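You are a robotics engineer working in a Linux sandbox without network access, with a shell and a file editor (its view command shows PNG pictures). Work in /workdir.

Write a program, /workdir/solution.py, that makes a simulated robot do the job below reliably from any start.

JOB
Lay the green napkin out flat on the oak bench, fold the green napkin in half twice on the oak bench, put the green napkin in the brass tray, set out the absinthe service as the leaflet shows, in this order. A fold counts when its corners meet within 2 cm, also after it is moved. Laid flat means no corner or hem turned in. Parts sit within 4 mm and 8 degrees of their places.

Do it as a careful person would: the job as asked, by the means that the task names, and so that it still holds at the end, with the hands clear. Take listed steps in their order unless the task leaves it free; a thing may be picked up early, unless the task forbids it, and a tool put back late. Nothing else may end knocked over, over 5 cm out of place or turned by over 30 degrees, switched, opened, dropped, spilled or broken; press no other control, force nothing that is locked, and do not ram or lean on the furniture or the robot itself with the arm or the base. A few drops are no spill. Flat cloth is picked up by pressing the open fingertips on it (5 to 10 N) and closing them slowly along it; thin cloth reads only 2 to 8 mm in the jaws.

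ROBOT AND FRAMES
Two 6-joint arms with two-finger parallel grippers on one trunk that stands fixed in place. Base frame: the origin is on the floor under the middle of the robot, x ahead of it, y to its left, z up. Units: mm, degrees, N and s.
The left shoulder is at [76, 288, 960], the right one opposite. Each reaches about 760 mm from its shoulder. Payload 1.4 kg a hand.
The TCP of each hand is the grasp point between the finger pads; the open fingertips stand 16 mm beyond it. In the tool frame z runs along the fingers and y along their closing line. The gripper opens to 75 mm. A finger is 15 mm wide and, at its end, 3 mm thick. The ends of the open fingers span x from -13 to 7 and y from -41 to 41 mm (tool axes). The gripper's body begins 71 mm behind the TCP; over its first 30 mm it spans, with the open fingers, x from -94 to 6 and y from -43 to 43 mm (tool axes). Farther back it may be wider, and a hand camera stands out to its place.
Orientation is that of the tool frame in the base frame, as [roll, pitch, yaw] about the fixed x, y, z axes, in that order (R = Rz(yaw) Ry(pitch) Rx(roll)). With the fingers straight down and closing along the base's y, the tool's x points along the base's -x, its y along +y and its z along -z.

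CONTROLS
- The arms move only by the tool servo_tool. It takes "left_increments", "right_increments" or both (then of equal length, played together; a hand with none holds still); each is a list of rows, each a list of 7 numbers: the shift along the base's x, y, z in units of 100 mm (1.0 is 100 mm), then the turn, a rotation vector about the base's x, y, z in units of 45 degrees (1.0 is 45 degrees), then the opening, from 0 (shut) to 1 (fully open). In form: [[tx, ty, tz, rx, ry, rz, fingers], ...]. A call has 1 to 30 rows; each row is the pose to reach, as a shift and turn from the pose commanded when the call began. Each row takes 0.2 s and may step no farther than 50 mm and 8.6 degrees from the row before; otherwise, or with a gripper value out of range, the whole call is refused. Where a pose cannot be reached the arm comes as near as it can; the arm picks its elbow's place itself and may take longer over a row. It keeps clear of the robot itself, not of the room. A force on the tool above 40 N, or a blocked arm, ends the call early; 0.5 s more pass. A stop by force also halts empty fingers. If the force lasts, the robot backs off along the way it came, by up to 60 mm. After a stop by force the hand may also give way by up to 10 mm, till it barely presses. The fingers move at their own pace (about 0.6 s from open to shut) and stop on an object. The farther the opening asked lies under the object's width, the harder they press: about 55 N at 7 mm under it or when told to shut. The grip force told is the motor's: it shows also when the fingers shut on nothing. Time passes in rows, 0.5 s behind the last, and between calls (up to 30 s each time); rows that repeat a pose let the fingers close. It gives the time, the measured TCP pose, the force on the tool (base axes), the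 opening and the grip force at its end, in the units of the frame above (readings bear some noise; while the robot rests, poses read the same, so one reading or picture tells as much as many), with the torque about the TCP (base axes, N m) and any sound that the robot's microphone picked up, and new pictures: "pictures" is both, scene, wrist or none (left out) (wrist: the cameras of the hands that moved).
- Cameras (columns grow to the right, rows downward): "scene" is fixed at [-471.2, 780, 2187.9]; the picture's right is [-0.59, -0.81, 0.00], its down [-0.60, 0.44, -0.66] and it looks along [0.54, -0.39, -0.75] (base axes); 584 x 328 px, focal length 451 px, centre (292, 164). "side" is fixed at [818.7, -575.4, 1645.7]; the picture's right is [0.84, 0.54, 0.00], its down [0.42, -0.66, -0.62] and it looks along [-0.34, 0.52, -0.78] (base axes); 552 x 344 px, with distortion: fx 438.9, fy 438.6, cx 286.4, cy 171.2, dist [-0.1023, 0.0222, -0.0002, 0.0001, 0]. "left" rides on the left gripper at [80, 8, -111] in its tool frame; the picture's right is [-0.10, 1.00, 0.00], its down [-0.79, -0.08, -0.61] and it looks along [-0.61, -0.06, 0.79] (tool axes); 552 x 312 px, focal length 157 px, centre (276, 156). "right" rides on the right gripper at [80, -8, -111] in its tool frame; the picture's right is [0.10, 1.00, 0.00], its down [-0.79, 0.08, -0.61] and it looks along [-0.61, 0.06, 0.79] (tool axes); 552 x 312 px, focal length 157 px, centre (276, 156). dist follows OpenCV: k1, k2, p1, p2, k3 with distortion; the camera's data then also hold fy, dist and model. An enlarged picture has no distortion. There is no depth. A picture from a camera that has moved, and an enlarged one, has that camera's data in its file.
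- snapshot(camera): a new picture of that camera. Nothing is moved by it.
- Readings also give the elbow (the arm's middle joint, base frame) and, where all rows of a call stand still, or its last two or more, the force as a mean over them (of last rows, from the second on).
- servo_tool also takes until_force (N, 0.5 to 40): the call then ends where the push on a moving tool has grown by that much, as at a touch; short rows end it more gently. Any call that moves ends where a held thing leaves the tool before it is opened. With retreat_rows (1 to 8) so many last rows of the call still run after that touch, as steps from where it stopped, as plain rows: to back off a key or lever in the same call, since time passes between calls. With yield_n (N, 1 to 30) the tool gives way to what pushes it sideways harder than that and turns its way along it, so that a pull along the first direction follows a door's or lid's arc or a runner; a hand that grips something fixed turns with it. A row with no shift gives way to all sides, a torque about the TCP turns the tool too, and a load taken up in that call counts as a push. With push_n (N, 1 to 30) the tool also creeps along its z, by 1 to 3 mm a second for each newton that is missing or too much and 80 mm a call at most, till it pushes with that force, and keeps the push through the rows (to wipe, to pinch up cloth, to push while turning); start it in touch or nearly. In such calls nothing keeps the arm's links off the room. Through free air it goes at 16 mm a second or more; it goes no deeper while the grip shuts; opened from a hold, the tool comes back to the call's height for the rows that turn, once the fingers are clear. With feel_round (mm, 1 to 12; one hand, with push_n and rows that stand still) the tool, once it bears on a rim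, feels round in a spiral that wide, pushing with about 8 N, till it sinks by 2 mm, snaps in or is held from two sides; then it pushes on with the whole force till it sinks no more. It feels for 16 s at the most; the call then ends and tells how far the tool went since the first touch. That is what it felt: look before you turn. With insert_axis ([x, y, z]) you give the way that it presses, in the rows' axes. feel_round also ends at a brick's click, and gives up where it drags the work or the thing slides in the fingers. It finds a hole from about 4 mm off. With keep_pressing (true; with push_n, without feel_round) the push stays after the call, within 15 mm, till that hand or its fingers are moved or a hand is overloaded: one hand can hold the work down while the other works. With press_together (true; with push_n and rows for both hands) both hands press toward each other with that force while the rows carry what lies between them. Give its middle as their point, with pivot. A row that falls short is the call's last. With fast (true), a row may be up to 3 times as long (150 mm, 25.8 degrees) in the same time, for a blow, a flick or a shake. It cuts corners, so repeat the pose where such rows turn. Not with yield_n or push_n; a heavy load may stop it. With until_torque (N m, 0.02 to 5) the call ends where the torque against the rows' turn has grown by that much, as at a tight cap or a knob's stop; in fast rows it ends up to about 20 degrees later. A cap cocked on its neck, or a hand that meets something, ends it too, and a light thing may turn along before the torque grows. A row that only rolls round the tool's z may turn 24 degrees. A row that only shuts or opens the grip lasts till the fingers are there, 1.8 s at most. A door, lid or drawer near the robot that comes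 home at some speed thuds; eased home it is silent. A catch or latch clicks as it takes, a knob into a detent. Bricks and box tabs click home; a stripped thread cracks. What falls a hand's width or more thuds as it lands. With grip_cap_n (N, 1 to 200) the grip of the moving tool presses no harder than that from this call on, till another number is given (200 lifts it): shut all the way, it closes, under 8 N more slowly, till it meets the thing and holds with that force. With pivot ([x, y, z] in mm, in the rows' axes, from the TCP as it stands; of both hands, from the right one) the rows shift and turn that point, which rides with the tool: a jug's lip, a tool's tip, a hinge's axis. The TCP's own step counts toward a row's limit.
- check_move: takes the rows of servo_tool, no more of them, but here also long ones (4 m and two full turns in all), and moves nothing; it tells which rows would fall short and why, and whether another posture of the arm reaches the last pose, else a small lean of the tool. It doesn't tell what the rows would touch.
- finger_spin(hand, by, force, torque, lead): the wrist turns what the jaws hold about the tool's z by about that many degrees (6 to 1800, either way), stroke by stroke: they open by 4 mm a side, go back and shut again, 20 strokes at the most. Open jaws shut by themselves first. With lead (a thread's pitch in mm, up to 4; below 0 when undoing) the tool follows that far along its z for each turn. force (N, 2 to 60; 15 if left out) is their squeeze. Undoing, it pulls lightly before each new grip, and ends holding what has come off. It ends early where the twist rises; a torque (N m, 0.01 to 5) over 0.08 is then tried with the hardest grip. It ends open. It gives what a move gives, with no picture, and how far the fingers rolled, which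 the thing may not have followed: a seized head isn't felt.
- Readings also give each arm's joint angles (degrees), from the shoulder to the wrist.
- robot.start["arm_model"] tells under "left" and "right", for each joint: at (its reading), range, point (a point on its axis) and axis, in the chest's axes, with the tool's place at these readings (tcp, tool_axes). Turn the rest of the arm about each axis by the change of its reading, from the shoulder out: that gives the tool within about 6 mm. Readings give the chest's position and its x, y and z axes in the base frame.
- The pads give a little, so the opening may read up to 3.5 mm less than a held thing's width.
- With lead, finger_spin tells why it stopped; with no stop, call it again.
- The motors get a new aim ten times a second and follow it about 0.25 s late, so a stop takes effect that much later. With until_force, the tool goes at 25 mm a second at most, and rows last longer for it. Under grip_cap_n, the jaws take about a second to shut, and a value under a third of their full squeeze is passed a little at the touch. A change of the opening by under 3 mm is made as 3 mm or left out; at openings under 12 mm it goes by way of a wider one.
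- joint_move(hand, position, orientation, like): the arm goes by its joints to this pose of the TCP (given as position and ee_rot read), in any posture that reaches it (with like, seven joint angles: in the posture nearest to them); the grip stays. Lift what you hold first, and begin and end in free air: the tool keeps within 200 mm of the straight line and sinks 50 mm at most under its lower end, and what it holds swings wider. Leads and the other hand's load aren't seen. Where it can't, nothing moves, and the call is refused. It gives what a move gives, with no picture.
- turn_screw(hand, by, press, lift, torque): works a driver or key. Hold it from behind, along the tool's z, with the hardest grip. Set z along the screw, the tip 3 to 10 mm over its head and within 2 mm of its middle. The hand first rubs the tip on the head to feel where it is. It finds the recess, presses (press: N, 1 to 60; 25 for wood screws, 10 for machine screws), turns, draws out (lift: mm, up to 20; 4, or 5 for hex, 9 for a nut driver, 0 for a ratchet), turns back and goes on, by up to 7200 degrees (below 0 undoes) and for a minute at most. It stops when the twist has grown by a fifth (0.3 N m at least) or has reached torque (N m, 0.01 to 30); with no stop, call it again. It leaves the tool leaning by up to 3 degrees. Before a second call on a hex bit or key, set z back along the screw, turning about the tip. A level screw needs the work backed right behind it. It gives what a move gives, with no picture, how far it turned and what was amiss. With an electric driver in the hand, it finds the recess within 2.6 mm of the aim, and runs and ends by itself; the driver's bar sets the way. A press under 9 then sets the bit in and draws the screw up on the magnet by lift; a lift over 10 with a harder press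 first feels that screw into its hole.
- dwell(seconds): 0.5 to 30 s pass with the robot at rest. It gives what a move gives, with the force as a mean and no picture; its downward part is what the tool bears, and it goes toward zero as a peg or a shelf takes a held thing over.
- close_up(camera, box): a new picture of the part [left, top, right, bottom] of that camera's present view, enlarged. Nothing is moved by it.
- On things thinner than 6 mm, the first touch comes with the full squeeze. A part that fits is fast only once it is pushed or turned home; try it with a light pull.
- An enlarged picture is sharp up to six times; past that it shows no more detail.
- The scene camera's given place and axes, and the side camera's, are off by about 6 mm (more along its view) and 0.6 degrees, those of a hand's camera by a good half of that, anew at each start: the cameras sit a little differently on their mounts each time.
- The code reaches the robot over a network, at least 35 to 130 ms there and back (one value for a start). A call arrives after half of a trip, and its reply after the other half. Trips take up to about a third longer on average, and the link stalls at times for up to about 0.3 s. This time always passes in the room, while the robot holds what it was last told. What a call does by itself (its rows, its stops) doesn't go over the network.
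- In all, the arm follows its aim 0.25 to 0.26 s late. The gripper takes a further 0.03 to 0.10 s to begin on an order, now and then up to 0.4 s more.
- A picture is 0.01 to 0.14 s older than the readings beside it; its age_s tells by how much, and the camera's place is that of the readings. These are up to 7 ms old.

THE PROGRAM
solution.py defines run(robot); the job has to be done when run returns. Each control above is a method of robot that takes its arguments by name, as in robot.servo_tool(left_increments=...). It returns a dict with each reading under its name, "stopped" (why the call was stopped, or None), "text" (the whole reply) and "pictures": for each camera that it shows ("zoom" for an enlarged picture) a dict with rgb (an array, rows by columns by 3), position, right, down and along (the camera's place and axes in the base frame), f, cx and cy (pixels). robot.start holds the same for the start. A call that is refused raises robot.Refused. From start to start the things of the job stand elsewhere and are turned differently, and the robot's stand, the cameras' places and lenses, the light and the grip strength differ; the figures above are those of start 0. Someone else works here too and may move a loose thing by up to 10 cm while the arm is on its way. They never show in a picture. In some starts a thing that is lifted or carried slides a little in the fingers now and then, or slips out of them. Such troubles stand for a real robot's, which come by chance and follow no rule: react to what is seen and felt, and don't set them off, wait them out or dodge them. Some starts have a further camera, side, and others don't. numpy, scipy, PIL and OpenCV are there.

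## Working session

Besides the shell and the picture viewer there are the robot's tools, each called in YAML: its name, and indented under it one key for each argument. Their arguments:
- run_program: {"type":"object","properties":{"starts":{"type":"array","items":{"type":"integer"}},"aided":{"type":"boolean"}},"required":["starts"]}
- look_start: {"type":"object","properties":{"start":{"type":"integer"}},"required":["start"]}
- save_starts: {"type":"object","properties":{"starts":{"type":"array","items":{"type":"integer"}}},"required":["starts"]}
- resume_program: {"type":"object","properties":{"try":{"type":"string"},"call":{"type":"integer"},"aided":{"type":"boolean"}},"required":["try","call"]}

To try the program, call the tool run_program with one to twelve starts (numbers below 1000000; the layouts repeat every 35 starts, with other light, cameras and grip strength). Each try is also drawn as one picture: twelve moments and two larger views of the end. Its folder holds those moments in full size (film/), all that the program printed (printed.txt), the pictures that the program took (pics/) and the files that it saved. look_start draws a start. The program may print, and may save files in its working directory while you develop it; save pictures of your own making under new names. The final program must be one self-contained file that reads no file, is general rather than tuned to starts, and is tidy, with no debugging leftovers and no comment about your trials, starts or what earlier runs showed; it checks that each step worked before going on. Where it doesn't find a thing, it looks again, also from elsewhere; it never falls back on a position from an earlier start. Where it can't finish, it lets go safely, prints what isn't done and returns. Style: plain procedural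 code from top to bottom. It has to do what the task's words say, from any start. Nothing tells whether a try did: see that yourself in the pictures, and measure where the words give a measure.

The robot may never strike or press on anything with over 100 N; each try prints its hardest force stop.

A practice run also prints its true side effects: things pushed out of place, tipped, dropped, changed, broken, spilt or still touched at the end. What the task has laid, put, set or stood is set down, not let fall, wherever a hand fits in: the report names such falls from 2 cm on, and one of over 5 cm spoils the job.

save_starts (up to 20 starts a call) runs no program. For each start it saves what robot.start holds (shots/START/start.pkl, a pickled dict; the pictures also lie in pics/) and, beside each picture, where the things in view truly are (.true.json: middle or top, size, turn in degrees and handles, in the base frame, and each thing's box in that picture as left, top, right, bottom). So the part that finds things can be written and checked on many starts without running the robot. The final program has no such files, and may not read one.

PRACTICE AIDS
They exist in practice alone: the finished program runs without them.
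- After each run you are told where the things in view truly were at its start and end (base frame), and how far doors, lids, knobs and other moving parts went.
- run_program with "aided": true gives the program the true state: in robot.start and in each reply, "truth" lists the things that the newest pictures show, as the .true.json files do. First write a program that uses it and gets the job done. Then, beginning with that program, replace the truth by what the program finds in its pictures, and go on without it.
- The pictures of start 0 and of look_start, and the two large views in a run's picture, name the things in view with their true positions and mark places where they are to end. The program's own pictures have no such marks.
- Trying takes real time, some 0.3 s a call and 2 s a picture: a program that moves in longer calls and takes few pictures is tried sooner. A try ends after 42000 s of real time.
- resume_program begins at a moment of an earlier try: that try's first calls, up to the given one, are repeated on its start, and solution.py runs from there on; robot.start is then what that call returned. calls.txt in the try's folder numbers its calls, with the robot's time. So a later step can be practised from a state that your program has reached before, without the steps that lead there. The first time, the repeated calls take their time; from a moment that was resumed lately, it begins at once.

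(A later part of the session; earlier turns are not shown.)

```bash
cd /workdir/dev/src; cat 15_plan.py 22_scene.py 25_see_cloth.py
```

```text
# ---------------------------------------------------------------- finding ways

def strain(hand, place, axes, alone=False):
    """What it costs to hold this pose: nothing in an easy posture with room all round."""
    poses = {hand: (place, axes)} if alone else {hand: (place, axes), other_hand(hand): ARM[other_hand(hand)]["aim"]}
    return 3 * max(0, 54 - joints(hand, place, axes)[2]) + 20 * max(0, 5 - leeway(hand, place, axes)) + 4 * max(0, 5 - clearance(poses))


def resting(hand):
    """A pose out of the other arm's way."""
    return np.array([330.0, 330 * SIDE[hand], 1010]), pointing(0, 14)


def reaching(hand, place, yaw):
    """Downward tool axes that close across `yaw` as far as the wrist turns, leant out just enough for an easy posture."""
    out = heading(place - SHOULDER[hand])
    for lean in range(0, 85, 2):
        axes = pointing(out + np.clip(wrap(yaw - out), -108, 108), lean, out)
        q = joints(hand, place, axes)
        if q[2] > 55 + max(0, 20 - lean) / 2 and q[3] < 80:
            break
    return axes


def easiest(wishes, start):
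    """Poses at the wished places, turned away from the wished axes only as far as reach and room demand, and their cost."""
    def poses(spins):
        return {hand: (place, turn(spin) @ axes) for (hand, (place, axes)), spin in zip(wishes.items(), spins.reshape(-1, 3))}

    def faults(spins):
        both = {**{hand: ARM[hand]["aim"] for hand in SIDE}, **poses(spins)}
        q = np.array([joints(hand, *both[hand]) - ARM[hand]["offset"] for hand in wishes])
        tight = np.maximum(0, np.maximum(RANGE[:, 0] + [6, 6, 34, 6, 6, 6] - q, q - RANGE[:, 1] + 6))
        return np.r_[(spins.reshape(-1, 3) / [14, 14, 7]).ravel(), tight.ravel(), max(0, 16 - clearance(both)) / 1.5]

    first = np.concatenate([turn_of(start[hand][1] @ axes.T) for hand, (_, axes) in wishes.items()])
    fit = least_squares(faults, first + 0.01, x_scale=10, ftol=0.002, max_nfev=25)
    return poses(fit.x), fit.cost


def yaw_of(hand, pose=None):
    q = joints(hand, *(pose or ARM[hand]["aim"]))
    return -SIDE[hand] * (q[0] - q[5])


def raised(hand, pose, height):
    place = at_height(pose[0], max(height, pose[0][2]))
    return place, pose[1] if strain(hand, place, pose[1], alone=True) == 0 else reaching(hand, place, yaw_of(hand, pose))


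def arc(hand, start, end, shares):
    """Poses on the joint-wise way between two poses, the tool kept as high as the lower of them."""
    first, last = joints(hand, *start), joints(hand, *end)
    places, axes = forward(hand, first + np.outer(shares, last - first))
    places[:, 2] = np.maximum(places[:, 2], min(start[0][2], end[0][2]))
    return list(zip(places, axes))


def swing(goals, grip=None, **options):
    """Takes the hands together, joint-wise, to their poses."""
    count = 1
    for hand, goal in goals.items():
        places, axes = map(np.array, zip(*arc(hand, ARM[hand]["aim"], goal, np.linspace(0, 1, 9))))
        count = max(count, 1 + int(8 * max(length(np.diff(places, axis=0)).max() / 42,
                                           length(turn_of(axes[1:] @ axes[:-1].transpose(0, 2, 1))).max() / 7.6)))
    return follow({hand: arc(hand, ARM[hand]["aim"], goal, np.arange(1, count + 1) / count) for hand, goal in goals.items()}, grip, **options)


def room_on_way(legs):
    """The least clearance on a row of swings."""
    poses, room = {hand: ARM[hand]["aim"] for hand in SIDE}, np.inf
    for leg in legs:
        ways = [arc(hand, poses[hand], leg.get(hand, poses[hand]), np.linspace(0.08, 1, 12)) for hand in SIDE]
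        room = min(room, *(clearance(dict(zip(SIDE, pair))) for pair in zip(*ways)))
        poses.update(leg)
    return room


def travel(goals, grip=None):
    """Takes the hands to their poses by the first of some ways that keeps clear of everything."""
    now = {hand: ARM[hand]["aim"] for hand in SIDE}
    enough = min(15, clearance(now) - 2, clearance({**now, **goals}) - 2)
    up, over = ({hand: raised(hand, poses[hand], 950) for hand in goals} for poses in (now, goals))
    ways = [[goals], [up, goals], [over, goals], [up, over, goals]]
    for hand in goals:
        ways += [[up, {hand: resting(hand)}, over, goals], [up, {hand: over[hand]}, over, goals]]
    ways.append([up, {hand: resting(hand) for hand in goals}, over, goals])
    best = None
    for legs in ways:
        room = room_on_way(legs)
        if best is None or room > best[0]:
            best = room, legs
        if room >= enough:
            break
    log('   travel', len(best[1]), round(best[0]), round(enough)) if len(best[1]) > 1 or best[0] < 0 else None  #dev
    if best[0] < min(enough, 0) - 8:
        raise Unfinished("the arms have no clear way")
    for leg in best[1]:
        reply = swing(leg, grip)
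    return reply


def glide(poses, step=35, **options):
    """Takes the hands together along straight lines to their poses."""
    count = max(len(line(ARM[hand]["aim"], pose, step)) for hand, pose in poses.items())
    return follow({hand: line(ARM[hand]["aim"], pose, step, count) for hand, pose in poses.items()}, **options)


def shift(ways, step=35, **options):
    return glide({hand: (ARM[hand]["aim"][0] + way, ARM[hand]["aim"][1]) for hand, way in ways.items()}, step, **options)


def raise_by(hands, height, step=35, **options):
    return shift({hand: height * Z for hand in hands}, step, **options)


def viewpoint(hand, target, bearing, slant, distance, alone=False):
    """The easiest pose from which a hand's camera sees the target from that side, clear of its fingers, and its cost."""
    ray = -(np.sin(np.radians(slant)) * along(bearing) + np.cos(np.radians(slant)) * Z)
    base = turn(slant * along(bearing + 90)) @ pointing()
    best = None
    for roll in range(0, 360, 20):
        for ahead in (0, 10):
            axes = turn(roll * ray) @ base @ turn(ahead * Y)
            pose = target - distance * ray - axes @ ARM[hand]["mount"][0], axes
            cost = strain(hand, *pose, alone) + length(joints(hand, *pose) - joints(hand, *ARM[hand]["aim"])) / 30
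            if best is None or cost < best[1]:
                best = pose, cost
    return best


def stand_back(*hands, grip=FULL_OPENING):
    travel({hand: resting(hand) for hand in hands}, grip)


def inspect(hand, points, count=3, slant=25, distance=300, first=None):
    """Enlarged pictures of these points from sides that lie as far apart as the arm can reach."""
    target = (np.min(points, axis=0) + np.max(points, axis=0)) / 2
    home = heading(SHOULDER[hand] - target) if first is None else first
    options = {side: viewpoint(hand, target, home + side, slant, distance) for side in range(-100, 101, 25)}
    limit = max(30, sorted(cost for _, cost in options.values())[count - 1])
    sides = [side for side, (_, cost) in options.items() if cost <= limit]
    views = []
    for k in np.linspace(0, len(sides) - 1, count).round().astype(int) if count > 1 else [np.argmin(np.abs(sides))]:
        travel({hand: options[sides[k]][0]}, FULL_OPENING)
        views.append(look(hand, points))
    return views


def square_round(middle, half):
    return np.array([at_height(middle, BENCH) + (x, y, 0) for x in (-half, half) for y in (-half, half)])
# ---------------------------------------------------------------- seeing the bench

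TRAY, BOARD, PLANK = (250.0, 250.0), (270.0, 330.0), (230.0, 80.0)
TRAY_RIM, BOARD_TOP, PLANK_TOP = 757.0, 744.0, 771.0


def tones(rgb):
    """Lightness, greenness and blueness, each on a scale of logarithms."""
    red, green, blue = np.moveaxis(np.log(rgb + 6.0), -1, 0)
    return np.stack([green, green - red, blue - green], -1)


def level_tones(views, grid):
    """The middling tones that these views show on a level, counted from those of the bench; NaN where none sees it."""
    stack = np.array([np.where((seen(view, grid) & (length(grid - view["place"]) < 2.2 * (view["place"][2] - BENCH)))[..., None],
                               tones(sample(view["rgb"].astype(np.float32), project(view, grid))) - JOB["bench"][view["hand"]], np.nan) for view in views])
    count = np.isfinite(stack).sum(0)
    return np.take_along_axis(np.sort(stack, 0), np.maximum(count - 1, 0)[None] // 2, 0)[0]


def learn_bench(views):
    """Notes the tones in which each hand's camera shows the bench."""
    grid = level_grid((280, -150), (680, 350), 8, BENCH)
    JOB["bench"] = {hand: np.median(np.concatenate([tones(sample(view["rgb"], project(view, grid)))[seen(view, grid)]
                                                    for view in views if view["hand"] == hand]), axis=0) for hand in SIDE}


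def find_rectangle(evidence, grid, size, yaws, band=12.0):
    """The middle and heading of the rectangle with the most evidence inside its edges and the least outside them, and its score up to 1."""
    cell = grid[1, 0, 0] - grid[0, 0, 0]
    reach = cell * np.ceil((np.hypot(*size) / 2 + band) / cell)
    offsets = level_grid([-reach] * 2, [reach + cell / 2] * 2, cell, 0)
    best = -1, None, None
    for yaw in yaws:
        inside = (np.array(size) / 2 - abs(offsets @ along(np.array([yaw, yaw + 90])).T)).min(-1)
        pattern = (np.clip(inside / cell, -1, 1) * np.clip(1 - abs(inside) / band, 0, 1)).astype(np.float32)
        scores = cv2.filter2D(np.nan_to_num(evidence - 0.5).astype(np.float32), -1, pattern / abs(pattern).sum() * 2, borderType=cv2.BORDER_CONSTANT)
        if scores.max() > best[0]:
            best = scores.max(), grid[np.unravel_index(scores.argmax(), scores.shape)], yaw
    return best[1], best[2], best[0]


def pin_rectangle(views, evidence, size, z, low, high, yaws):
    """Finds a rectangle coarsely on this part of a level, then finely. `evidence` tells from tones how much they look like it."""
    grid = level_grid(low, high, 4.0, z)
    middle, yaw, _ = find_rectangle(evidence(level_tones(views, grid)), grid, size, yaws, 24)
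    grid = level_grid(middle - np.hypot(*size) / 2 - 25, middle + np.hypot(*size) / 2 + 25, 1.5, z)
    return find_rectangle(evidence(level_tones(views, grid)), grid, size, yaw + np.arange(-4, 4.1, 0.5), 9)


def ramp(value, low, high):
    return np.clip((value - low) / (high - low), 0, 1)


def find_tray(views):
    return pin_rectangle(views, lambda t: ramp(t[..., 2], -0.25, -0.55), TRAY, TRAY_RIM, (100, 0), (720, 850), range(0, 90, 4))


def find_board(views):
    return pin_rectangle(views, lambda t: ramp(t[..., 1] + 0.25 * t[..., 0], 0.05, 0.15), BOARD, BOARD_TOP, (100, -620), (720, 50), range(60, 121, 4))


def find_plank(views):
    return pin_rectangle(views, lambda t: ramp(t[..., 0], -0.3, -0.7) * (t[..., 0] > -1.6) * ramp(t[..., 1], 0.12, 0.05), PLANK, PLANK_TOP,
                         (150, -620), (720, 50), range(0, 180, 4))


def front_edge(views):
    """How far ahead the bench begins."""
    grid = level_grid((60, -100), (330, 300), 2.0, BENCH)
    dark = np.median(np.nan_to_num(level_tones(views, grid)[..., 0], nan=-1), axis=1) < -0.6
    return grid[np.nonzero(dark)[0].max(initial=0), 0, 0] + 1


def pale_posts(views):
    """Posts on the grey and white things that stand on the left and far parts of the bench."""
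    grid = level_grid((330, 0), (900, 860), 10.0, BENCH + 10)
    tone = level_tones(views, grid)
    pale = ndimage.binary_opening((tone[..., 2] > 0.17) & (tone[..., 1] < 0.5) & (tone[..., 0] > -1.3), np.ones((3, 3)))
    return [(*point[:2], 25, 850) for point in grid[::3, ::3][(ndimage.binary_dilation(pale) & ~ndimage.binary_erosion(pale, iterations=2))[::3, ::3]]]




# ---------------------------------------------------------------- seeing cloth

NAPKIN = 370.0


def shows_cloth(view, points):
    return sample(tones(blur(view["rgb"], 0.7))[..., 1], project(view, points), -1) > JOB["bench"][view["hand"]][1] + 0.33


def signed_distance(mask):
    inside, outside = (cv2.distanceTransform(part.astype(np.uint8), cv2.DIST_L2, 5) for part in (mask, ~mask))
    return np.where(mask, inside - 0.5, 0.5 - outside)


def outline(views, low=(150, -260), high=(800, 560)):
    """The napkin's outline on the bench, a point to a millimetre, counter-clockwise, and how far the views disagree there.

    Where an edge lies flat they agree; where it is not seen twice the disagreement counts as large.
    """
    grid = level_grid(low, high, 1.0, BENCH + 1)
    green = np.array([ndimage.binary_fill_holes(shows_cloth(view, grid)) for view in views])
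    visible = np.array([seen(view, grid) for view in views])
    mask = ndimage.binary_opening((green | ~visible).all(0) & visible.any(0), iterations=2)
    contours, _ = cv2.findContours(mask.astype(np.uint8), cv2.RETR_EXTERNAL, cv2.CHAIN_APPROX_NONE)
    if not contours or max(map(cv2.contourArea, contours)) < 1500:
        return None
    cells = max(contours, key=cv2.contourArea)[:, 0, ::-1]
    cells = cells[::-1] if cv2.contourArea(cells.astype(np.int32), True) < 0 else cells
    points = ndimage.gaussian_filter1d(grid[tuple(cells.T)], 1.5, axis=0, mode="wrap")
    beyond = np.array([signed_distance(g | ~v)[tuple(cells.T)] for g, v in zip(green, visible)])
    counts = np.array([signed_distance(v)[tuple(cells.T)] for v in visible]) > beyond + 2
    gaps = np.where(counts.sum(0) > 1, np.where(counts, beyond, 0).max(0), 30)
    way = np.r_[0, np.cumsum(length(np.diff(points, axis=0)))]
    table = np.stack([np.interp(np.arange(way[-1]), way, column) for column in np.c_[points, gaps].T], 1)
    return table[:, :3], table[:, 3]


def area(points):
    return cv2.contourArea(points[:, :2].astype(np.float32))


def fit_line(points):
    """The middle of these points, their direction from first to last, and how far they stray from that line."""
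    middle = points.mean(0)
    way = np.linalg.svd(points - middle, full_matrices=False)[2][0]
    return middle, way * np.sign(way @ (points[-1] - points[0])), np.cross(way, points - middle)[:, 2].std()


def crossing(one, other):
    (a, u), (b, v) = one[:2], other[:2]
    return a + u * np.cross(b - a, v)[2] / np.cross(u, v)[2]


def flat_corners(shape):
    """The right-angled corners of an outline, the flattest first.

    Each has its tip, the heading of its bisector, the lengths for which its hems run straight and flat, and a fault that is small for a true corner.
    """
    points, gaps = shape
    count = len(points)
    before, after = unit(points - np.roll(points, 25, 0)), unit(np.roll(points, -25, 0) - points)
    bend = np.degrees(np.arctan2(np.cross(before, after)[:, 2], (before * after).sum(1)))
    corners = []
    for k in np.nonzero((bend > 45) & (bend == ndimage.maximum_filter1d(bend, 51, mode="wrap")))[0]:
        sides = [(k + way * np.arange(min(300, count // 2))) % count for way in (1, -1)]
        lines = [fit_line(points[side[10:60]]) for side in sides]
        angle = np.degrees(np.arccos(lines[0][1] @ lines[1][1]))
        if not 50 < angle < 130:
            continue
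        tip = crossing(*lines)
        runs = [np.argmax(np.r_[(abs(np.cross(line[1], points[side] - line[0])[:, 2]) > 4 + 0.08 * np.arange(len(side)))[20:] | (gaps[side] > 12)[20:], True]) + 20
                for side, line in zip(sides, lines)]
        raised = [np.median(gaps[side[:60]]) for side in sides]
        fault = abs(angle - 90) / 8 + max(raised) / 2.5 + (lines[0][2] + lines[1][2]) / 2 + length(points[k] - tip) / 8 + max(0, 80 - min(runs)) / 20
        corners.append(dict(tip=tip, inward=heading(lines[0][1] + lines[1][1]), runs=runs, fault=fault, angle=angle, raised=raised))
    return sorted(corners, key=lambda corner: corner["fault"])


def four_corners(shape):
    """The corners of an outline that is nearly a rectangle, counter-clockwise."""
    box = cv2.boxPoints(cv2.minAreaRect(shape[0][:, :2].astype(np.float32)))
    tips = [corner["tip"] for corner in flat_corners(shape)]
    corners = np.array([at_height(point, BENCH + 1) for point in (box if cv2.contourArea(box, True) > 0 else box[::-1])])
    return np.array([min([tip for tip in tips if length(tip - corner) < 35] or [corner], key=lambda tip: length(tip - corner)) for corner in corners])


def edge_distance(view, point, way, asides, near, far):
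    """How far from a point the cloth's straight edge lies that way, judged on lines so far to its left; NaN if it is not seen."""
    steps = np.arange(near, far, 0.5)
    points = at_height(point, BENCH + 1) + np.asarray(asides)[:, None, None] * np.cross(Z, way) + steps[:, None] * way
    green, visible = shows_cloth(view, points), seen(view, points)
    edges = ndimage.binary_erosion(visible, np.ones((1, 9)))[:, 1:] & green[:, :-1] & ~ndimage.binary_closing(green, np.ones((1, 7)))[:, 1:]
    found = edges.any(1)
    if found.sum() < 4:
        return np.nan
    return theilslopes(steps[edges.argmax(1)][found], np.asarray(asides)[found], method="joint")[1]
```

```bash
cd /workdir/dev/src; cat 30_cloth.py
```

```text
# ---------------------------------------------------------------- handling cloth

def stances(plans):
    """Tool axes for each hand, with level fingertips, and their cost.

    A plan is the place on the bench, the headings allowed for the closing line, the best one first, the least lean,
    and a place that the hand is to get to later with the turn about the upright that it will have made there.
    """
    options = {}
    for hand, (place, lines, least, later, spin) in plans.items():
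        choices = [(touching(place, axes, 0), axes, abs(lean) / 2 + abs(wrap(line - lines[0], 180)))
                   for line in lines for quarter in (90, -90) for lean in range(-42, 43, 6) if abs(lean) >= least
                   for axes in [pointing(line + quarter, lean)]]
        costs = np.array([cost + strain(hand, *pose, alone=len(plans) > 1) + max(0, abs(yaw_of(hand, pose) + spin - heading(later - SHOULDER[hand])) - 105)
                          for *pose, cost in choices])
        best = np.argsort(costs)[:30]
        options[hand] = [choices[k][1] for k in best], costs[best], np.array([balls(hand, *choices[k][:2]) for k in best])
    if len(options) == 1:
        return {hand: axes[0] for hand, (axes, _, _) in options.items()}, min(costs)
    (one, one_cost, a), (other, other_cost, b) = options.values()
    a, b = a[:, None, :, None], b[None, :, None]
    room = (length(a[..., :3] - b[..., :3]) - a[..., 3] - b[..., 3]).min((2, 3))
    costs = one_cost[:, None] + other_cost + 3 * np.maximum(0, 15 - room)
    i, j = np.unravel_index(costs.argmin(), costs.shape)
    return dict(zip(options, (one[i], other[j]))), costs[i, j]


def touching(place, axes, opening):
    """The tool's place at which its fingertips, their middle over `place`, meet the bench."""
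    tips = np.array([[x, y, 16] for x in (-9, 5) for y in (-opening / 2, opening / 2)]) @ axes.T
    return at_height(place - tips[tips[:, 2] < tips[:, 2].min() + 4].mean(0) * [1, 1, 0], BENCH - tips[:, 2].min())


def set_down(poses, force):
    """Lowers the fingertips from over these poses onto the bench, anew where they land aside, and presses them on it."""
    aims, astray = {hand: place for hand, (place, _) in poses.items()}, list(poses)
    for _ in range(3):
        glide({hand: (aims[hand] + 15 * Z, poses[hand][1]) for hand in astray}, free=False)
        raise_by(astray, -12, 5, free=False)
        misses = {hand: (tool(hand)[0] - poses[hand][0]) * [1, 1, 0] for hand in astray}
        astray = [hand for hand, miss in misses.items() if abs(miss @ poses[hand][1][:, 1]) > 2]
        if not astray:
            break
        for hand in astray:
            aims[hand] = aims[hand] - 0.7 * misses[hand]
    raise_by(poses, -3, push=-force * Z, free=False)


def work_fingers(ways, opening):
    """Slowly opens or shuts the pressed fingers, while each hand goes its way along the bench. The last 13 mm go in one step."""
    goals = {hand: (ARM[hand]["aim"][0] + way, ARM[hand]["aim"][1]) for hand, way in ways.items()}
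    for _ in range(3):
        count = 1 + int(max(abs(ARM[hand]["opening"] - opening) for hand in ways) / 5)
        paths = {hand: [joints(hand, *pose) for pose in line(ARM[hand]["aim"], goals[hand], 35, count)] for hand in ways}
        grips = {hand: np.linspace(ARM[hand]["grip"], opening, count + 1)[1:] for hand in ways}
        reply = send({hand: orders_for(hand, path) for hand, path in paths.items()},
                     {hand: np.where(grip < 13, 13 * (opening > 0), grip) for hand, grip in grips.items()})
        if not reply["stopped"]:
            break
    for hand in ways:
        ARM[hand]["aim"] = goals[hand]


def ruck(poses, force, narrow):
    """Presses the open fingertips on the cloth at these poses, draws it up between them till they are so narrow, and lifts them off it."""
    set_down(poses, force)
    work_fingers({hand: 0 * Z for hand in poses}, narrow)
    raise_by(poses, 2, push=0 * Z, free=False)
    raise_by(poses, 2, free=False)


def gather(poses, force, narrow=15):
    """Rucks the cloth up and grips it gently at first, then hard."""
    ruck(poses, force, narrow)
    for cap in (6, 20, 200):
        set_fingers(list(poses), 0, grip_cap_n=cap)
    raise_by(poses, 8, free=False)


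def pinch(grips, width=50, force=2.5):
    """Pinches up the cloth with one hand or both. A grip is the place between the open fingertips and the tool's axes."""
    poses = {hand: (touching(place, axes, width), axes) for hand, (place, axes) in grips.items()}
    travel({hand: (place + 100 * Z, axes) for hand, (place, axes) in poses.items()}, grip=width)
    for extra in (0, 2):
        gather(poses, force + extra)
        poses = {hand: pose for hand, pose in poses.items() if not holds(hand)}
        if not poses:
            break
        set_fingers(list(poses), width)
    raise_by(grips, 20, free=False)
    return not poses


def fingertips(hand):
    place, axes = tool(hand)
    return place + axes @ [-2, 0, 16]


def span():
    return length(tool("left")[0] - tool("right")[0])


def holds(hand):
    return 0.5 < ARM[hand]["opening"] < 20 and JOB["reply"][hand + "_gripper_force"] > 20


def course(start, stops):
    """The hands' poses on the way through stops, each giving every hand a place and the axes wished for, and the highest cost on it."""
    wished, poses, worst = start, [start], 0
    for stop in stops:
        count = max(1 + int(max(length(stop[hand][0] - wished[hand][0]) / 80, length(turn_of(stop[hand][1] @ wished[hand][1].T)) / 30)) for hand in stop)
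        for wishes in zip(*(line(wished[hand], stop[hand], 0, count) for hand in stop)):
            found, cost = easiest(dict(zip(stop, wishes)), poses[-1])
            poses, worst = poses + [found], max(worst, cost)
        wished = stop
    return poses, worst


def carry(stops, step=30):
    """Takes the hands together through stops, each giving every hand a place and the axes wished for."""
    poses, cost = course({hand: ARM[hand]["aim"] for hand in stops[0]}, stops)
    log('   carry cost', round(cost, 1)) if cost > 10 else None  #dev
    paths = {hand: [] for hand in stops[0]}
    for start, end in zip(poses, poses[1:]):
        count = max(len(line(start[hand], end[hand], step)) for hand in paths)
        for hand in paths:
            paths[hand] += line(start[hand], end[hand], step, count)
    return follow(paths, free=False)


def facing(hand, way):
    """Upright axes at which the finger on the side of the cloth's body stands towards this heading, as far as the wrist turns."""
    return pointing(np.clip(yaw_of(hand) + wrap(way - 90 * ARM[hand]["inner"] - yaw_of(hand)), -120, 120))


def pair(x, z, apart, way=90):
    """A stop for both hands side by side over the lane, the cloth's body turned so far from straight ahead towards the other hand."""
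    return {hand: (np.array([x, JOB["lane"] + side * apart / 2, z]), facing(hand, -side * way)) for hand, side in SIDE.items()}


def stretch(x, z, apart, most=500):
    """Draws the hands apart till the cloth is taut between them. Returns its length there."""
    for apart in np.arange(apart + 25, most + 25, 25):
        carry([pair(x, z, apart, 70)])
        if apart - span() > 10:
            break
    return span()


def take_corners(corners, way=45):
    """Pinches the cloth a little inside flat corners, so that their tips are not creased. Tells whether all are held.

    `way` is as for `pair`, where the cloth will be laid.
    """
    spots = {hand: corner["tip"] + 44 * along(corner["inward"]) for hand, corner in corners.items()}
    axes, cost = stances({hand: (spots[hand], corner["inward"] + np.array([0, -10, 10]), 0, np.array([400, JOB["lane"] + 150 * SIDE[hand], 0]),
                                 wrap(-way * SIDE[hand] - corner["inward"])) for hand, corner in corners.items()})
    log('   take', round(cost), *[desc(h, at_height(spots[h], 751), axes[h]) for h in axes])  #dev
    for hand, corner in corners.items():
        ARM[hand]["inner"] = np.sign(axes[hand][:, 1] @ along(corner["inward"]))
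    return cost < 150 and pinch({hand: (spots[hand], axes[hand]) for hand in corners})


def let_go(places, width=66):
    """Sets the held cloth down at these places and strokes the pinched ridges out flat with the opening fingers."""
    inward = {hand: heading(ARM[hand]["inner"] * ARM[hand]["aim"][1][:, 1]) for hand in places}
    poses = {}
    for hand, place in places.items():
        options = [pointing(inward[hand] - 90 * ARM[hand]["inner"] + spin, lean) for spin in (0, -15, 15, -30, 30) for lean in range(-36, 37, 6)]
        axes = min(options, key=lambda axes: strain(hand, at_height(place, BENCH + 16), axes) + length(turn_of(axes @ ARM[hand]["aim"][1].T)) / 2)
        poses[hand] = touching(place, axes, 0), axes
    glide({hand: (place + 22 * Z, axes) for hand, (place, axes) in poses.items()}, 20, free=False)
    set_down(poses, 4)
    work_fingers({hand: -ARM[hand]["inner"] * axes[:, 1] * width / 2 for hand, (_, axes) in poses.items()}, width)
    raise_by(places, 2, push=0 * Z, free=False)
    raise_by(places, 90)


def survey(middle, half=200):
    """The napkin's outline, each quarter of this square seen from two sides."""
    views = []
    for hand, side in SIDE.items():
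        stand_back(other_hand(hand))
        for ahead in (-1, 1) if half > 170 else (0,):
            views += inspect(hand, square_round(middle + np.array([ahead, side, 0]) * half / 2 * abs(ahead), half * (1 - 0.35 * abs(ahead))), 2, 25, 350)
    return outline(views)


# ---------------------------------------------------------------- spreading the napkin

def find_napkin(middle, half):
    """The napkin's outline; where it reaches beyond the square that is looked at, it is looked at anew."""
    for _ in range(3):
        shape = survey(middle, half)
        if shape is None:
            middle, half = np.array([430, JOB["lane"], BENCH]), 280
            continue
        low, high = shape[0].min(0), shape[0].max(0)
        if max((middle - low)[:2].max(), (high - middle)[:2].max()) < half + 25:
            break
        middle, half = (low + high) / 2, max(160, (high - low).max() / 2 + 25)
    if shape is None:
        raise Unfinished("the napkin is not to be seen")
    return shape


def lies_flat(shape):
    corners = four_corners(shape)
    short = cdist(corners, shape[0]).min(1)
    sides = length(corners - np.roll(corners, 1, 0))
    log('   flat?', round(area(shape[0]) / NAPKIN ** 2, 3), short.round(), sides.round(), [round(c['fault'], 1) for c in flat_corners(shape)])  #dev
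    return area(shape[0]) > 0.94 * NAPKIN ** 2 and short.max() < 13 and abs(sides - NAPKIN).max() < 18


def put_down():
    """Lowers what the hands hold of the napkin onto the middle of the lane and lets go of it."""
    hands = [hand for hand in SIDE if holds(hand)]
    for hand in SIDE.keys() - hands:
        set_fingers(hand, 60)
        raise_by([hand], 50)
        stand_back(hand)
    for z in (900, 790) if hands else ():
        stop = pair(440, z, 260 if len(hands) == 2 else 100)
        carry([{hand: stop[hand] for hand in hands}])
    if hands:
        set_fingers(hands, 60)
        raise_by(hands, 70)


def lay_out(back):
    """Stretches the napkin between two neighbouring corners and lays it out, trailing to the far side (`back` 1) or the near one (-1)."""
    carry([pair(400, 1000, 240, 70), pair(400, 1130, 240, 70)])
    apart = stretch(400, 1130, 230) - 8
    nap(f'taut {apart:.0f}')  #dev
    if not all(map(holds, SIDE)):
        return put_down()
    start, end = JOB["front"] + np.array([410, 105] if back > 0 else [80, 385])
    carry([pair(start, 1120, apart, 90 - 20 * back), pair(start, 1050, apart, 90 - 20 * back)], 25)
    carry([pair(end, 790, apart, 90 - 45 * back)], 20)
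    nap('laid')  #dev
    let_go({hand: ARM[hand]["aim"][0] for hand in SIDE})


def seen_corner(hand, middle, half, fits):
    """The flattest corner of the napkin that this hand sees round there and that fits, or None."""
    shape = outline(inspect(hand, square_round(middle, half)))
    log('   corners', [(c['tip'][:2].round().tolist(), round(c['inward']), round(c['fault'], 1)) for c in flat_corners(shape)] if shape else None)  #dev
    return next((corner for corner in flat_corners(shape) if corner["fault"] < 7 and fits(corner["tip"])), None) if shape else None


def open_heap(shape, side):
    """Gets two neighbouring corners of the crumpled napkin into the hands, beginning at its end towards the heading `side`. Tells whether it did.

    Hung from anywhere, its lowest point is a corner; stretched between that and the first hold, it is again.
    """
    lane, middle = JOB["lane"], shape[0].mean(0)
    end = shape[0][np.argmax((shape[0] - middle) @ along(side))]
    inward = heading(middle - end)
    tip = next((corner for corner in flat_corners(shape) if corner["fault"] < 4 and length(corner["tip"] - end) < 25), None)
    stand_back("right")
    if tip:
        held = take_corners({"left": tip})
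    else:
        place = end + 30 * along(inward)
        axes = stances({"left": (place, inward + np.array([0, 20, -20]), 0, place, 0)})[0]["left"]
        ARM["left"]["inner"] = np.sign(axes[:, 1] @ along(inward))
        held = pinch({"left": (place, axes)}, 60, 4)
    if not held:
        return False
    axes = facing("left", -90)
    carry([{"left": (np.array([x, lane + y, z]), axes)} for x, y, z in ((400, 60, 1000), (380, 0, 1210), (380, -110, 1210))])
    nap('hung')  #dev
    carry([{"left": (np.array([380, lane + y, z]), axes)} for y, z in ((-110, 1195), (240, 880))], 25)
    nap('dragged'); mark('dragged')  #dev
    corner = holds("left") and seen_corner("right", (380, lane - 20), 130, lambda tip: tip[1] < min(lane + 60, 170))
    if not (corner and take_corners({"right": corner})):
        return False
    carry([pair(380, 1080, 300)])
    apart = stretch(380, 1080, 300) - 15
    nap(f'taut {apart:.0f}')  #dev
    if not all(map(holds, SIDE)):
        return False
    near = JOB["front"] + 105
    carry([pair(near, 1080, apart), pair(near, 1030, apart), pair(near + 250, 790, apart)], 25)
    set_fingers("left", 60)
    raise_by(["left"], 90)
    nap('triangle'); mark('triangle')  #dev
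    corner = seen_corner("left", (near + 50, lane), 150, lambda tip: tip[0] < near + 190 and 170 < length(tip - fingertips("right")) < 380)
    return bool(corner) and take_corners({"left": corner}) and holds("right")


def flat_pair(shape):
    """Two neighbouring flat corners for the two hands and the side to which the cloth lies from them, or None."""
    corners = [corner for corner in flat_corners(shape) if corner["fault"] < 4.5]
    for left, right in ((left, right) for left in corners for right in corners):
        hem = left["tip"] - right["tip"]
        back = np.sign(along(left["inward"])[0])
        if (length(hem) > 270 and abs(heading(hem) - 90) < 40 and abs(wrap(left["inward"] - heading(hem) + 180 - 45 * back)) < 30
                and abs(wrap(right["inward"] - heading(hem) + 45 * back)) < 30):
            return {"left": left, "right": right}, back
    return None


def spread_napkin(middle):
    """Lays the napkin out flat in the lane. Returns its outline."""
    shape = find_napkin(middle, 160)
    for side in (60, 90, 40, 110, 60, 90):
        if lies_flat(shape):
            return shape
        corners, back = flat_pair(shape) or (None, 1)
        log('== pass', side, 'pair' if corners else 'heap', back)  #dev
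        if take_corners(corners, 90 - 45 * back) if corners else open_heap(shape, side):
            lay_out(back)
        else:
            put_down()
        corners_(nap('free')); mark('free')  #dev
        shape = find_napkin(np.array([JOB["front"] + 245 - 30 * back, JOB["lane"], BENCH]), 220)
    if not lies_flat(shape):
        raise Unfinished("the napkin does not lie flat")
    return shape
```

```bash
cd /workdir/dev/src; cat 35_fold.py; sed -n 1,120p 20_cam.py
```

```text
# ---------------------------------------------------------------- folding

def crease_ends(corners, crease, inside):
    """The spots for both hands, a little inside the middles of the two edges that a crease of about this heading joins."""
    middles = (corners + np.roll(corners, 1, 0)) / 2
    first = np.argmax((middles - corners.mean(0)) @ along(crease) / length(middles - corners.mean(0)))
    way = unit(middles[first] - middles[first - 2])
    return {"left": middles[first] - inside["left"] * way, "right": middles[first - 2] + inside["right"] * way}


def laying(spots, axes, end, crease, steps):
    """The stops of the hands that take cloth, pinched up at `spots`, to a crease with its middle at `end` and its free edges on the far side.

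    A step is the share of the way made, the distance still to trail, the height and the tilt of the hands.
    """
    across, start = spots["left"] - spots["right"], (spots["left"] + spots["right"]) / 2
    swivel, trail = wrap(crease - heading(across)), along(crease - 90)
    return [{hand: (at_height(start + share * (end + ahead * trail - start) + side * length(across) / 2 * along(crease + (share - 1) * swivel), BENCH + 16 + height),
                    turn(tilt * np.cross(trail, Z)) @ turn(share * swivel * Z) @ axes[hand]) for hand, side in SIDE.items()}
            for share, ahead, height, tilt in steps]


def centred(hand, spot, inward, inside):
    """The spot, put right by what this hand's camera shows: midway between the cloth's ends and so far inside its edge."""
    view, ahead, asides = look(hand), np.cross(Z, inward), np.arange(40, 130, 4)
    reach = [edge_distance(view, spot, way * ahead, -way * asides, 100, 240) for way in (1, -1)]
    edge = edge_distance(view, spot, -inward, np.r_[-asides, asides], -25, 50)
    log('   centred', hand, np.round(reach, 1), round(edge, 1))  #dev
    return spot + np.nan_to_num(reach[0] - reach[1]) / 2 * ahead + np.nan_to_num(inside - edge) * inward


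def sharpen(hand, place, axes):
    """Presses a crease flat round this place on it."""
    for opening in (14, 44, 74):
        pose = touching(place, axes, opening), axes
        glide({hand: (pose[0] + 30 * Z, axes)}, grip=opening)
        glide({hand: (pose[0] + 2 * Z, axes)}, 6, free=False)
        raise_by([hand], -2, push=-8 * Z, free=False)
        raise_by([hand], 2, push=0 * Z, free=False)
        raise_by([hand], 28, free=False)


def hover(spots, axes, width):
    return {hand: (touching(spots[hand], axes[hand], width) + 70 * Z, axes[hand]) for hand in SIDE}


def fold_once(corners):
    """Lifts the flat napkin on its middle line and lays it over, slanting. Tells whether both hands had hold of it."""
    inside, crease = dict(left=16, right=16), 152
    spots = crease_ends(corners, 90, inside)
    across, end = spots["left"] - spots["right"], np.array([JOB["front"] + 228, JOB["lane"] + 5, BENCH]) - 60 * along(crease - 90)
    axes, _ = stances({hand: (spots[hand], [heading(across) + 90], 0, end + side * length(across) / 2 * along(crease), crease - heading(across))
                       for hand, side in SIDE.items()})
    travel(hover(spots, axes, 44), grip=44)
    spots = {hand: centred(hand, spots[hand], -side * unit(across), inside[hand]) for hand, side in SIDE.items()}
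    t0 = nap('before')  #dev
    for opening in (33, 44):
        set_fingers(list(SIDE), opening)
        gather({hand: (touching(spots[hand], axes[hand], opening), axes[hand]) for hand in SIDE}, 5)
        log('   moved', ((nap('pinched') - t0) @ np.cross(unit(across), Z)).round(), [ARM[h]['opening'] for h in SIDE])  #dev
    if not all(map(holds, SIDE)):
        return False
    carry(laying(spots, axes, end, crease, [(0, 0, 197, 0), (1, 175, 187, 0), (1, 137, 132, 10), (1, 15, 20, 30), (1, 0, 12, 30)]), 20)
    shift({hand: 6 * Z for hand in SIDE}, grip=54, free=False)
    shift({hand: 35 * Z - 40 * along(crease - 90) for hand in SIDE}, 12, free=False)
    raise_by(SIDE, 80)
    return True


def fold_again(corners):
    """Rucks the folded napkin up into a tall loop across its middle, grips that by its feet and lays it over.

    The left hand keeps its hold. Returns the heading of the new crease, or None if a hand got no hold.
    """
    V = JOB['V']  #dev
    inside, width, crease = dict(left=11, right=8), 73, 80
    spots = crease_ends(corners, 62, inside)
    across = unit(spots["left"] - spots["right"])
    axes = dict(left=pointing(heading(across), -37), right=pointing(heading(across), 24))
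    travel(hover(spots, axes, width), grip=width)
    sharpen("right", centred("right", spots["right"], across, inside["right"]), axes["right"])
    t0 = nap('before'); mark('sharp')  #dev
    for narrow in V['narrow']:
        glide(hover(spots, axes, width), grip=width)
        spots = {hand: centred(hand, spots[hand], -side * across, inside[hand]) + V['bias'][hand == 'right'] * np.cross(across, Z) for hand, side in SIDE.items()}
        poses = {hand: (touching(spots[hand], axes[hand], width), axes[hand]) for hand in SIDE}
        if narrow == V['narrow'][-1]:
            gather(poses, V['f'], narrow)
        else:
            ruck(poses, V['f'], narrow)
            set_fingers(list(SIDE), width)
        t = nap('rucked'); log('   moved', ((t - t0) @ np.cross(across, Z)).round(), ((t - t0) @ across).round(), [ARM[h]['opening'] for h in SIDE])  #dev
    mark('pinched'); look('left', near('left', 60)); hems('pinched')  #dev
    if not all(map(holds, SIDE)):
        return None
    hanging = (NAPKIN - width - sum(width - narrow for narrow in V['narrow'][:-1])) / 2
    stops = laying(spots, axes, np.array([JOB["front"] + 198, JOB["lane"] - 25, BENCH]), crease,
                   [(0, 0, 70, 0), (0, 0, hanging + 50, 0), (1, 1.45 * hanging, hanging + 45, 15), (1, 1.4 * hanging, hanging + 15, 20),
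                    (1, 0.9 * hanging, hanging - 20, 25), (1, 0.4 * hanging, hanging / 2, 25), (1, 15, 24, 25), (1, 0, 16, 25)])
    carry(stops[:3], 20)
    hems('hang'); mark('hang')  #dev
    carry(stops[3:], 15)
    hems('down'); mark('down')  #dev
    set_fingers("right", 30)
    shift({"right": 20 * Z - 45 * along(crease)}, 12, free=False)
    raise_by(["right"], 80)
    stand_back("right")
    return crease


# ---------------------------------------------------------------- the tray

def see_tray(near):
    """The tray's middle and heading, seen by the left hand from over this place, or from elsewhere."""
    for middle, half in ((near, 190), (near, 280), (np.array([400, 420, BENCH]), 330)):
        middle, yaw, score = find_tray(inspect("left", square_round(middle, half), 2, 18, 2.1 * half))
        log('   tray', middle.round(), yaw, round(score, 2))  #dev
        if score > 0.3:
            return middle, yaw
    raise Unfinished("the tray is not to be seen")


def rim_posts(middle, yaw):
    edge = np.linspace(-1, 1, 8)
    return [(*(middle + 120 * (i * along(yaw) + j * along(yaw + 90)))[:2], 8, TRAY_RIM) for i in edge for j in edge if max(abs(i), abs(j)) == 1]


def slide_tray(tray, goal):
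    """Draws the tray along the bench to the goal, with the shut fingers hooked behind its wall. Returns where it then is."""
    for _ in range(3):
        middle, yaw = tray
        way = (goal - middle) * [1, 1, 0]
        if length(way) < 15:
            break
        wall = at_height(middle, 763) + unit(way) * min(108 / abs(unit(way) @ along(np.array([yaw, yaw + 90])).T).max(), 140)
        place = wall - 24 * unit(way)
        axes = min((pointing(heading(way) + spin, lean) for spin in (0, 180) for lean in (0, -10, 10)),
                   key=lambda axes: sum(strain("left", spot, axes) for spot in (place, wall + way)) + 10 * (1 + axes[2, 2]))
        travel({"left": (place + 90 * Z, axes)}, grip=0)
        move("left", place, step=20)
        move("left", wall + way + 5 * unit(way), step=12, free=False)
        show('left', 'slid')  #dev
        shift({"left": 6 * Z - 12 * unit(way)}, 10, free=False)
        raise_by(["left"], 90)
        tray = see_tray(goal)
    return tray


def parking_place(middle, yaw):
    """Where the tray is out of the lane and clear of the other things."""
    y = max(middle[1], JOB["lane"] + 220 + 120 * abs(along(yaw)).sum())
    posts = np.array(JOB["posts"])
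    for x in JOB["front"] + np.arange(170, 99, -10):
        if (cdist(np.array(rim_posts(np.array([x, y, 0]), yaw))[:, :2], posts[:, :2]) - posts[:, 2]).min() > 15:
            break
    return np.array([max(x, 310), y, TRAY_RIM])


def trailed(path, bearing):
    """The headings that the towed napkin's diagonal takes at the points of this path."""
    bearings = []
    for step in np.diff(path, axis=0):
        bearing += np.degrees(np.sin(np.radians(heading(step) - bearing)) * length(step) / 110)
        bearings.append(bearing)
    return np.array(bearings)


def tow(crease, middle, yaw):
    """Draws the folded napkin, low and by the corner that the left hand holds, over the rim into the tray."""
    place, axes = ARM["left"]["aim"]
    arrival = 108 + wrap(yaw + 45 - 108, 90)
    start, end = at_height(place, 0), at_height(middle, 0) + 108 * along(arrival - 7)
    shares = np.linspace(0, 1, 25)[:, None]
    paths = [(1 - shares) ** 2 * start + 2 * shares * (1 - shares) * (end - 0.62 * length(end - start) * along(arrival + lead)) + shares ** 2 * end
             for lead in range(-40, 41, 2)]
    path = min(paths, key=lambda path: abs(trailed(path, crease + 45)[-1] - arrival))
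    heights = np.interp(np.arange(1, 25), [0, 3, 20, 24], [16, 45, 45, 24])
    log('   tow', arrival, trailed(path, crease + 45)[::4].round(), path[::4, :2].round().tolist())  #dev
    carry([{"left": (at_height(point, BENCH + 16 + height), turn((bearing - crease - 45) * Z) @ axes)}
           for point, height, bearing in zip(path[1:], heights, trailed(path, crease + 45))][2::3], 14)
    hems('towed'); mark('towed')  #dev
    set_fingers("left", 30)
    shift({"left": 25 * Z + 25 * along(arrival - 35)}, 12, free=False)
    raise_by(["left"], 80)
# ---------------------------------------------------------------- cameras

def camera_axes(picture):
    return turn(turn_of(np.stack([picture["right"], picture["down"], picture["along"]], 1)))


def camera_pose(hand, q, mount_error):
    place, axes = forward(hand, q)
    shift, spin = ARM[hand]["mount"]
    return place + (axes @ (shift + mount_error[..., :3])[..., None])[..., 0], axes @ turn(mount_error[..., 3:]) @ spin


def view_of(hand, picture):
    """A picture of a hand's camera, taken at rest, with its true pose."""
    arm, other = ARM[hand], other_hand(hand)
    return update_view(dict(hand=hand, q=true_joints(hand) - arm["offset"], play=np.zeros(6), rgb=picture["rgb"], f=picture["f"],
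                            opening=arm["opening"], centre=np.array([picture["cx"], picture["cy"]]) - 0.5, other=balls(other, *tool(other))))


def look(hand, points=None):
    """A picture from a hand, enlarged to just show these points if some are given."""
    robot = JOB["robot"]
    if points is None:
        return view_of(hand, robot.snapshot(camera=hand)["pictures"][hand])
    f, size = ARM[hand]["lens"]
    place, axes = camera_pose(hand, true_joints(hand), ARM[hand]["mount_error"])
    pixels = project(dict(place=place, axes=axes, f=f, centre=size / 2), points)
    half = np.clip(np.ptp(pixels, axis=0) / 2, size / 12, size / 2)
    middle = np.clip((pixels.min(0) + pixels.max(0)) / 2, half, size - half)
    return view_of(hand, robot.close_up(camera=hand, box=[*(middle - half).tolist(), *(middle + half).tolist()])["pictures"]["zoom"])


def project(view, points):
    local = (np.asarray(points, float) - view["place"]) @ view["axes"]
    return view["centre"] + view["f"] * local[..., :2] / np.maximum(local[..., 2:], 1.0)


def rays(view, pixels):
    flat = (np.asarray(pixels, float) - view["centre"]) / view["f"]
    return unit(np.concatenate([flat, np.ones_like(flat[..., :1])], -1)) @ view["axes"].T


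def on_level(view, pixels, z):
    """Where the rays of these pixels meet the level z."""
    ray = rays(view, pixels)
    return view["place"] + ray * (z - view["place"][2]) / np.minimum(ray[..., 2:], -1e-3)


def sample(image, pixels, outside=0):
    """The image's values at pixel places, of any shape."""
    flat = np.clip(pixels, -10, 4000).reshape(-1, 2).astype(np.float32)
    padded = np.concatenate([flat, np.zeros((-len(flat) % 512, 2), np.float32)]).reshape(-1, 512, 2)
    values = cv2.remap(image, padded, None, cv2.INTER_LINEAR, borderValue=(outside,) * 4)
    return values.reshape(-1, *image.shape[2:])[:len(flat)].reshape(*pixels.shape[:-1], *image.shape[2:])


def hidden(view):
    """The mask of the pixels that the camera's own gripper or the other arm covers."""
    place, axes = view["tool"]
    mask = np.zeros(view["rgb"].shape[:2], np.uint8)
    half = view["opening"] / 2
    solids = [[(x, y, z) for x in (-96, 8) for y in (-50, 50) for z in (-60, -112)],
              [(x, y, z) for x in (-80, -8) for y in (-36, 36) for z in (-100, -160)]]
    for side in (-1, 1):
        solids.append([(x, side * (half + y), z) for xs, ys, z in (((-16, 10), (-3, 6), 19), ((-90, 8), (-3, 30), -55), ((-90, 8), (-3, 30), -72))
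                       for x in xs for y in ys])
    for solid in solids:
        pixels = np.clip(project(view, place + np.array(solid, float) @ axes.T), -3000, 3000)
        cv2.fillConvexPoly(mask, cv2.convexHull(pixels.round().astype(np.int32)), 1)
    for ball in view.get("other", []):
        ray = ball[:3] - view["place"]
        if ray @ view["axes"][:, 2] > ball[3]:
            rim = ball[:3] + 1.1 * ball[3] * unit(np.cross(ray, along(np.arange(0, 360, 30)) @ view["axes"].T))
            cv2.fillConvexPoly(mask, np.clip(project(view, rim), -3000, 3000).round().astype(np.int32), 1)
    return mask > 0


# ---------------------------------------------------------------- calibration

CALIBRATION_POSES = [(12, 24, 78, 78, 60, 31), (10, 2, 105, 62, 58, 25), (-7, -7, 97, 81, 58, -30), (10, 24, 87, 45, 60, -95),
                     (-9, -7, 83, 80, 60, -110), (28, -34, 108, 63, 89, -99), (42, -13, 132, 52, 118, -98), (30, 24, 82, 76, 115, -60),
                     (38, 3, 101, 60, 120, 29), (28, 40, 62, 70, 115, 45), (-15, 35, 70, 80, 60, 108), (9, -9, 125, 40, 70, 72)]


def level_grid(low, high, cell, z):
    """Points of a level, indexed [x, y]."""
    x, y = np.meshgrid(np.arange(low[0], high[0], cell), np.arange(low[1], high[1], cell), indexing="ij")
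    return np.stack([x, y, np.full_like(x, z)], -1)


def seen(view, points):
    """Which of these points lie in the picture, and not behind the hand."""
    if "clear" not in view:
        view["clear"] = (~hidden(view)).astype(np.uint8) * 255
    return (sample(view["clear"], project(view, points)) > 250) & ((points - view["place"]) @ view["axes"][:, 2] > 10)


def blur(image, sigma, weight=None):
    if weight is None:
        return cv2.GaussianBlur(image.astype(np.float32), (0, 0), sigma)
    total = np.maximum(blur(weight, sigma), 1e-4)
    if image.ndim == 3:
        weight, total = weight[..., None], total[..., None]
    return blur(image * weight, sigma) / total


def grain(view, grid):
    """The bench as seen from straight above with only its fine pattern left, and where that holds."""
    colour = sample(view["rgb"].astype(np.float32), project(view, grid))
    valid = seen(view, grid) & (length(grid - view["place"]) < 2.6 * (view["place"][2] - BENCH))
    light = np.log(colour.sum(2) + 30)
    fine = blur(light, 0.9, valid) - blur(light, 6, valid)
    return fine / np.sqrt(blur(fine ** 2, 8, valid) + 0.006 ** 2) * valid, ndimage.binary_erosion(valid, iterations=5)


def match_features(views, grid):
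    """Points that two views share, found from far off: the views' numbers and the points in each."""
    sift, found, pairs = cv2.SIFT_create(nfeatures=1500, contrastThreshold=0.03, edgeThreshold=20), [], []
    for view in views:
        fine, valid = grain(view, grid)
```

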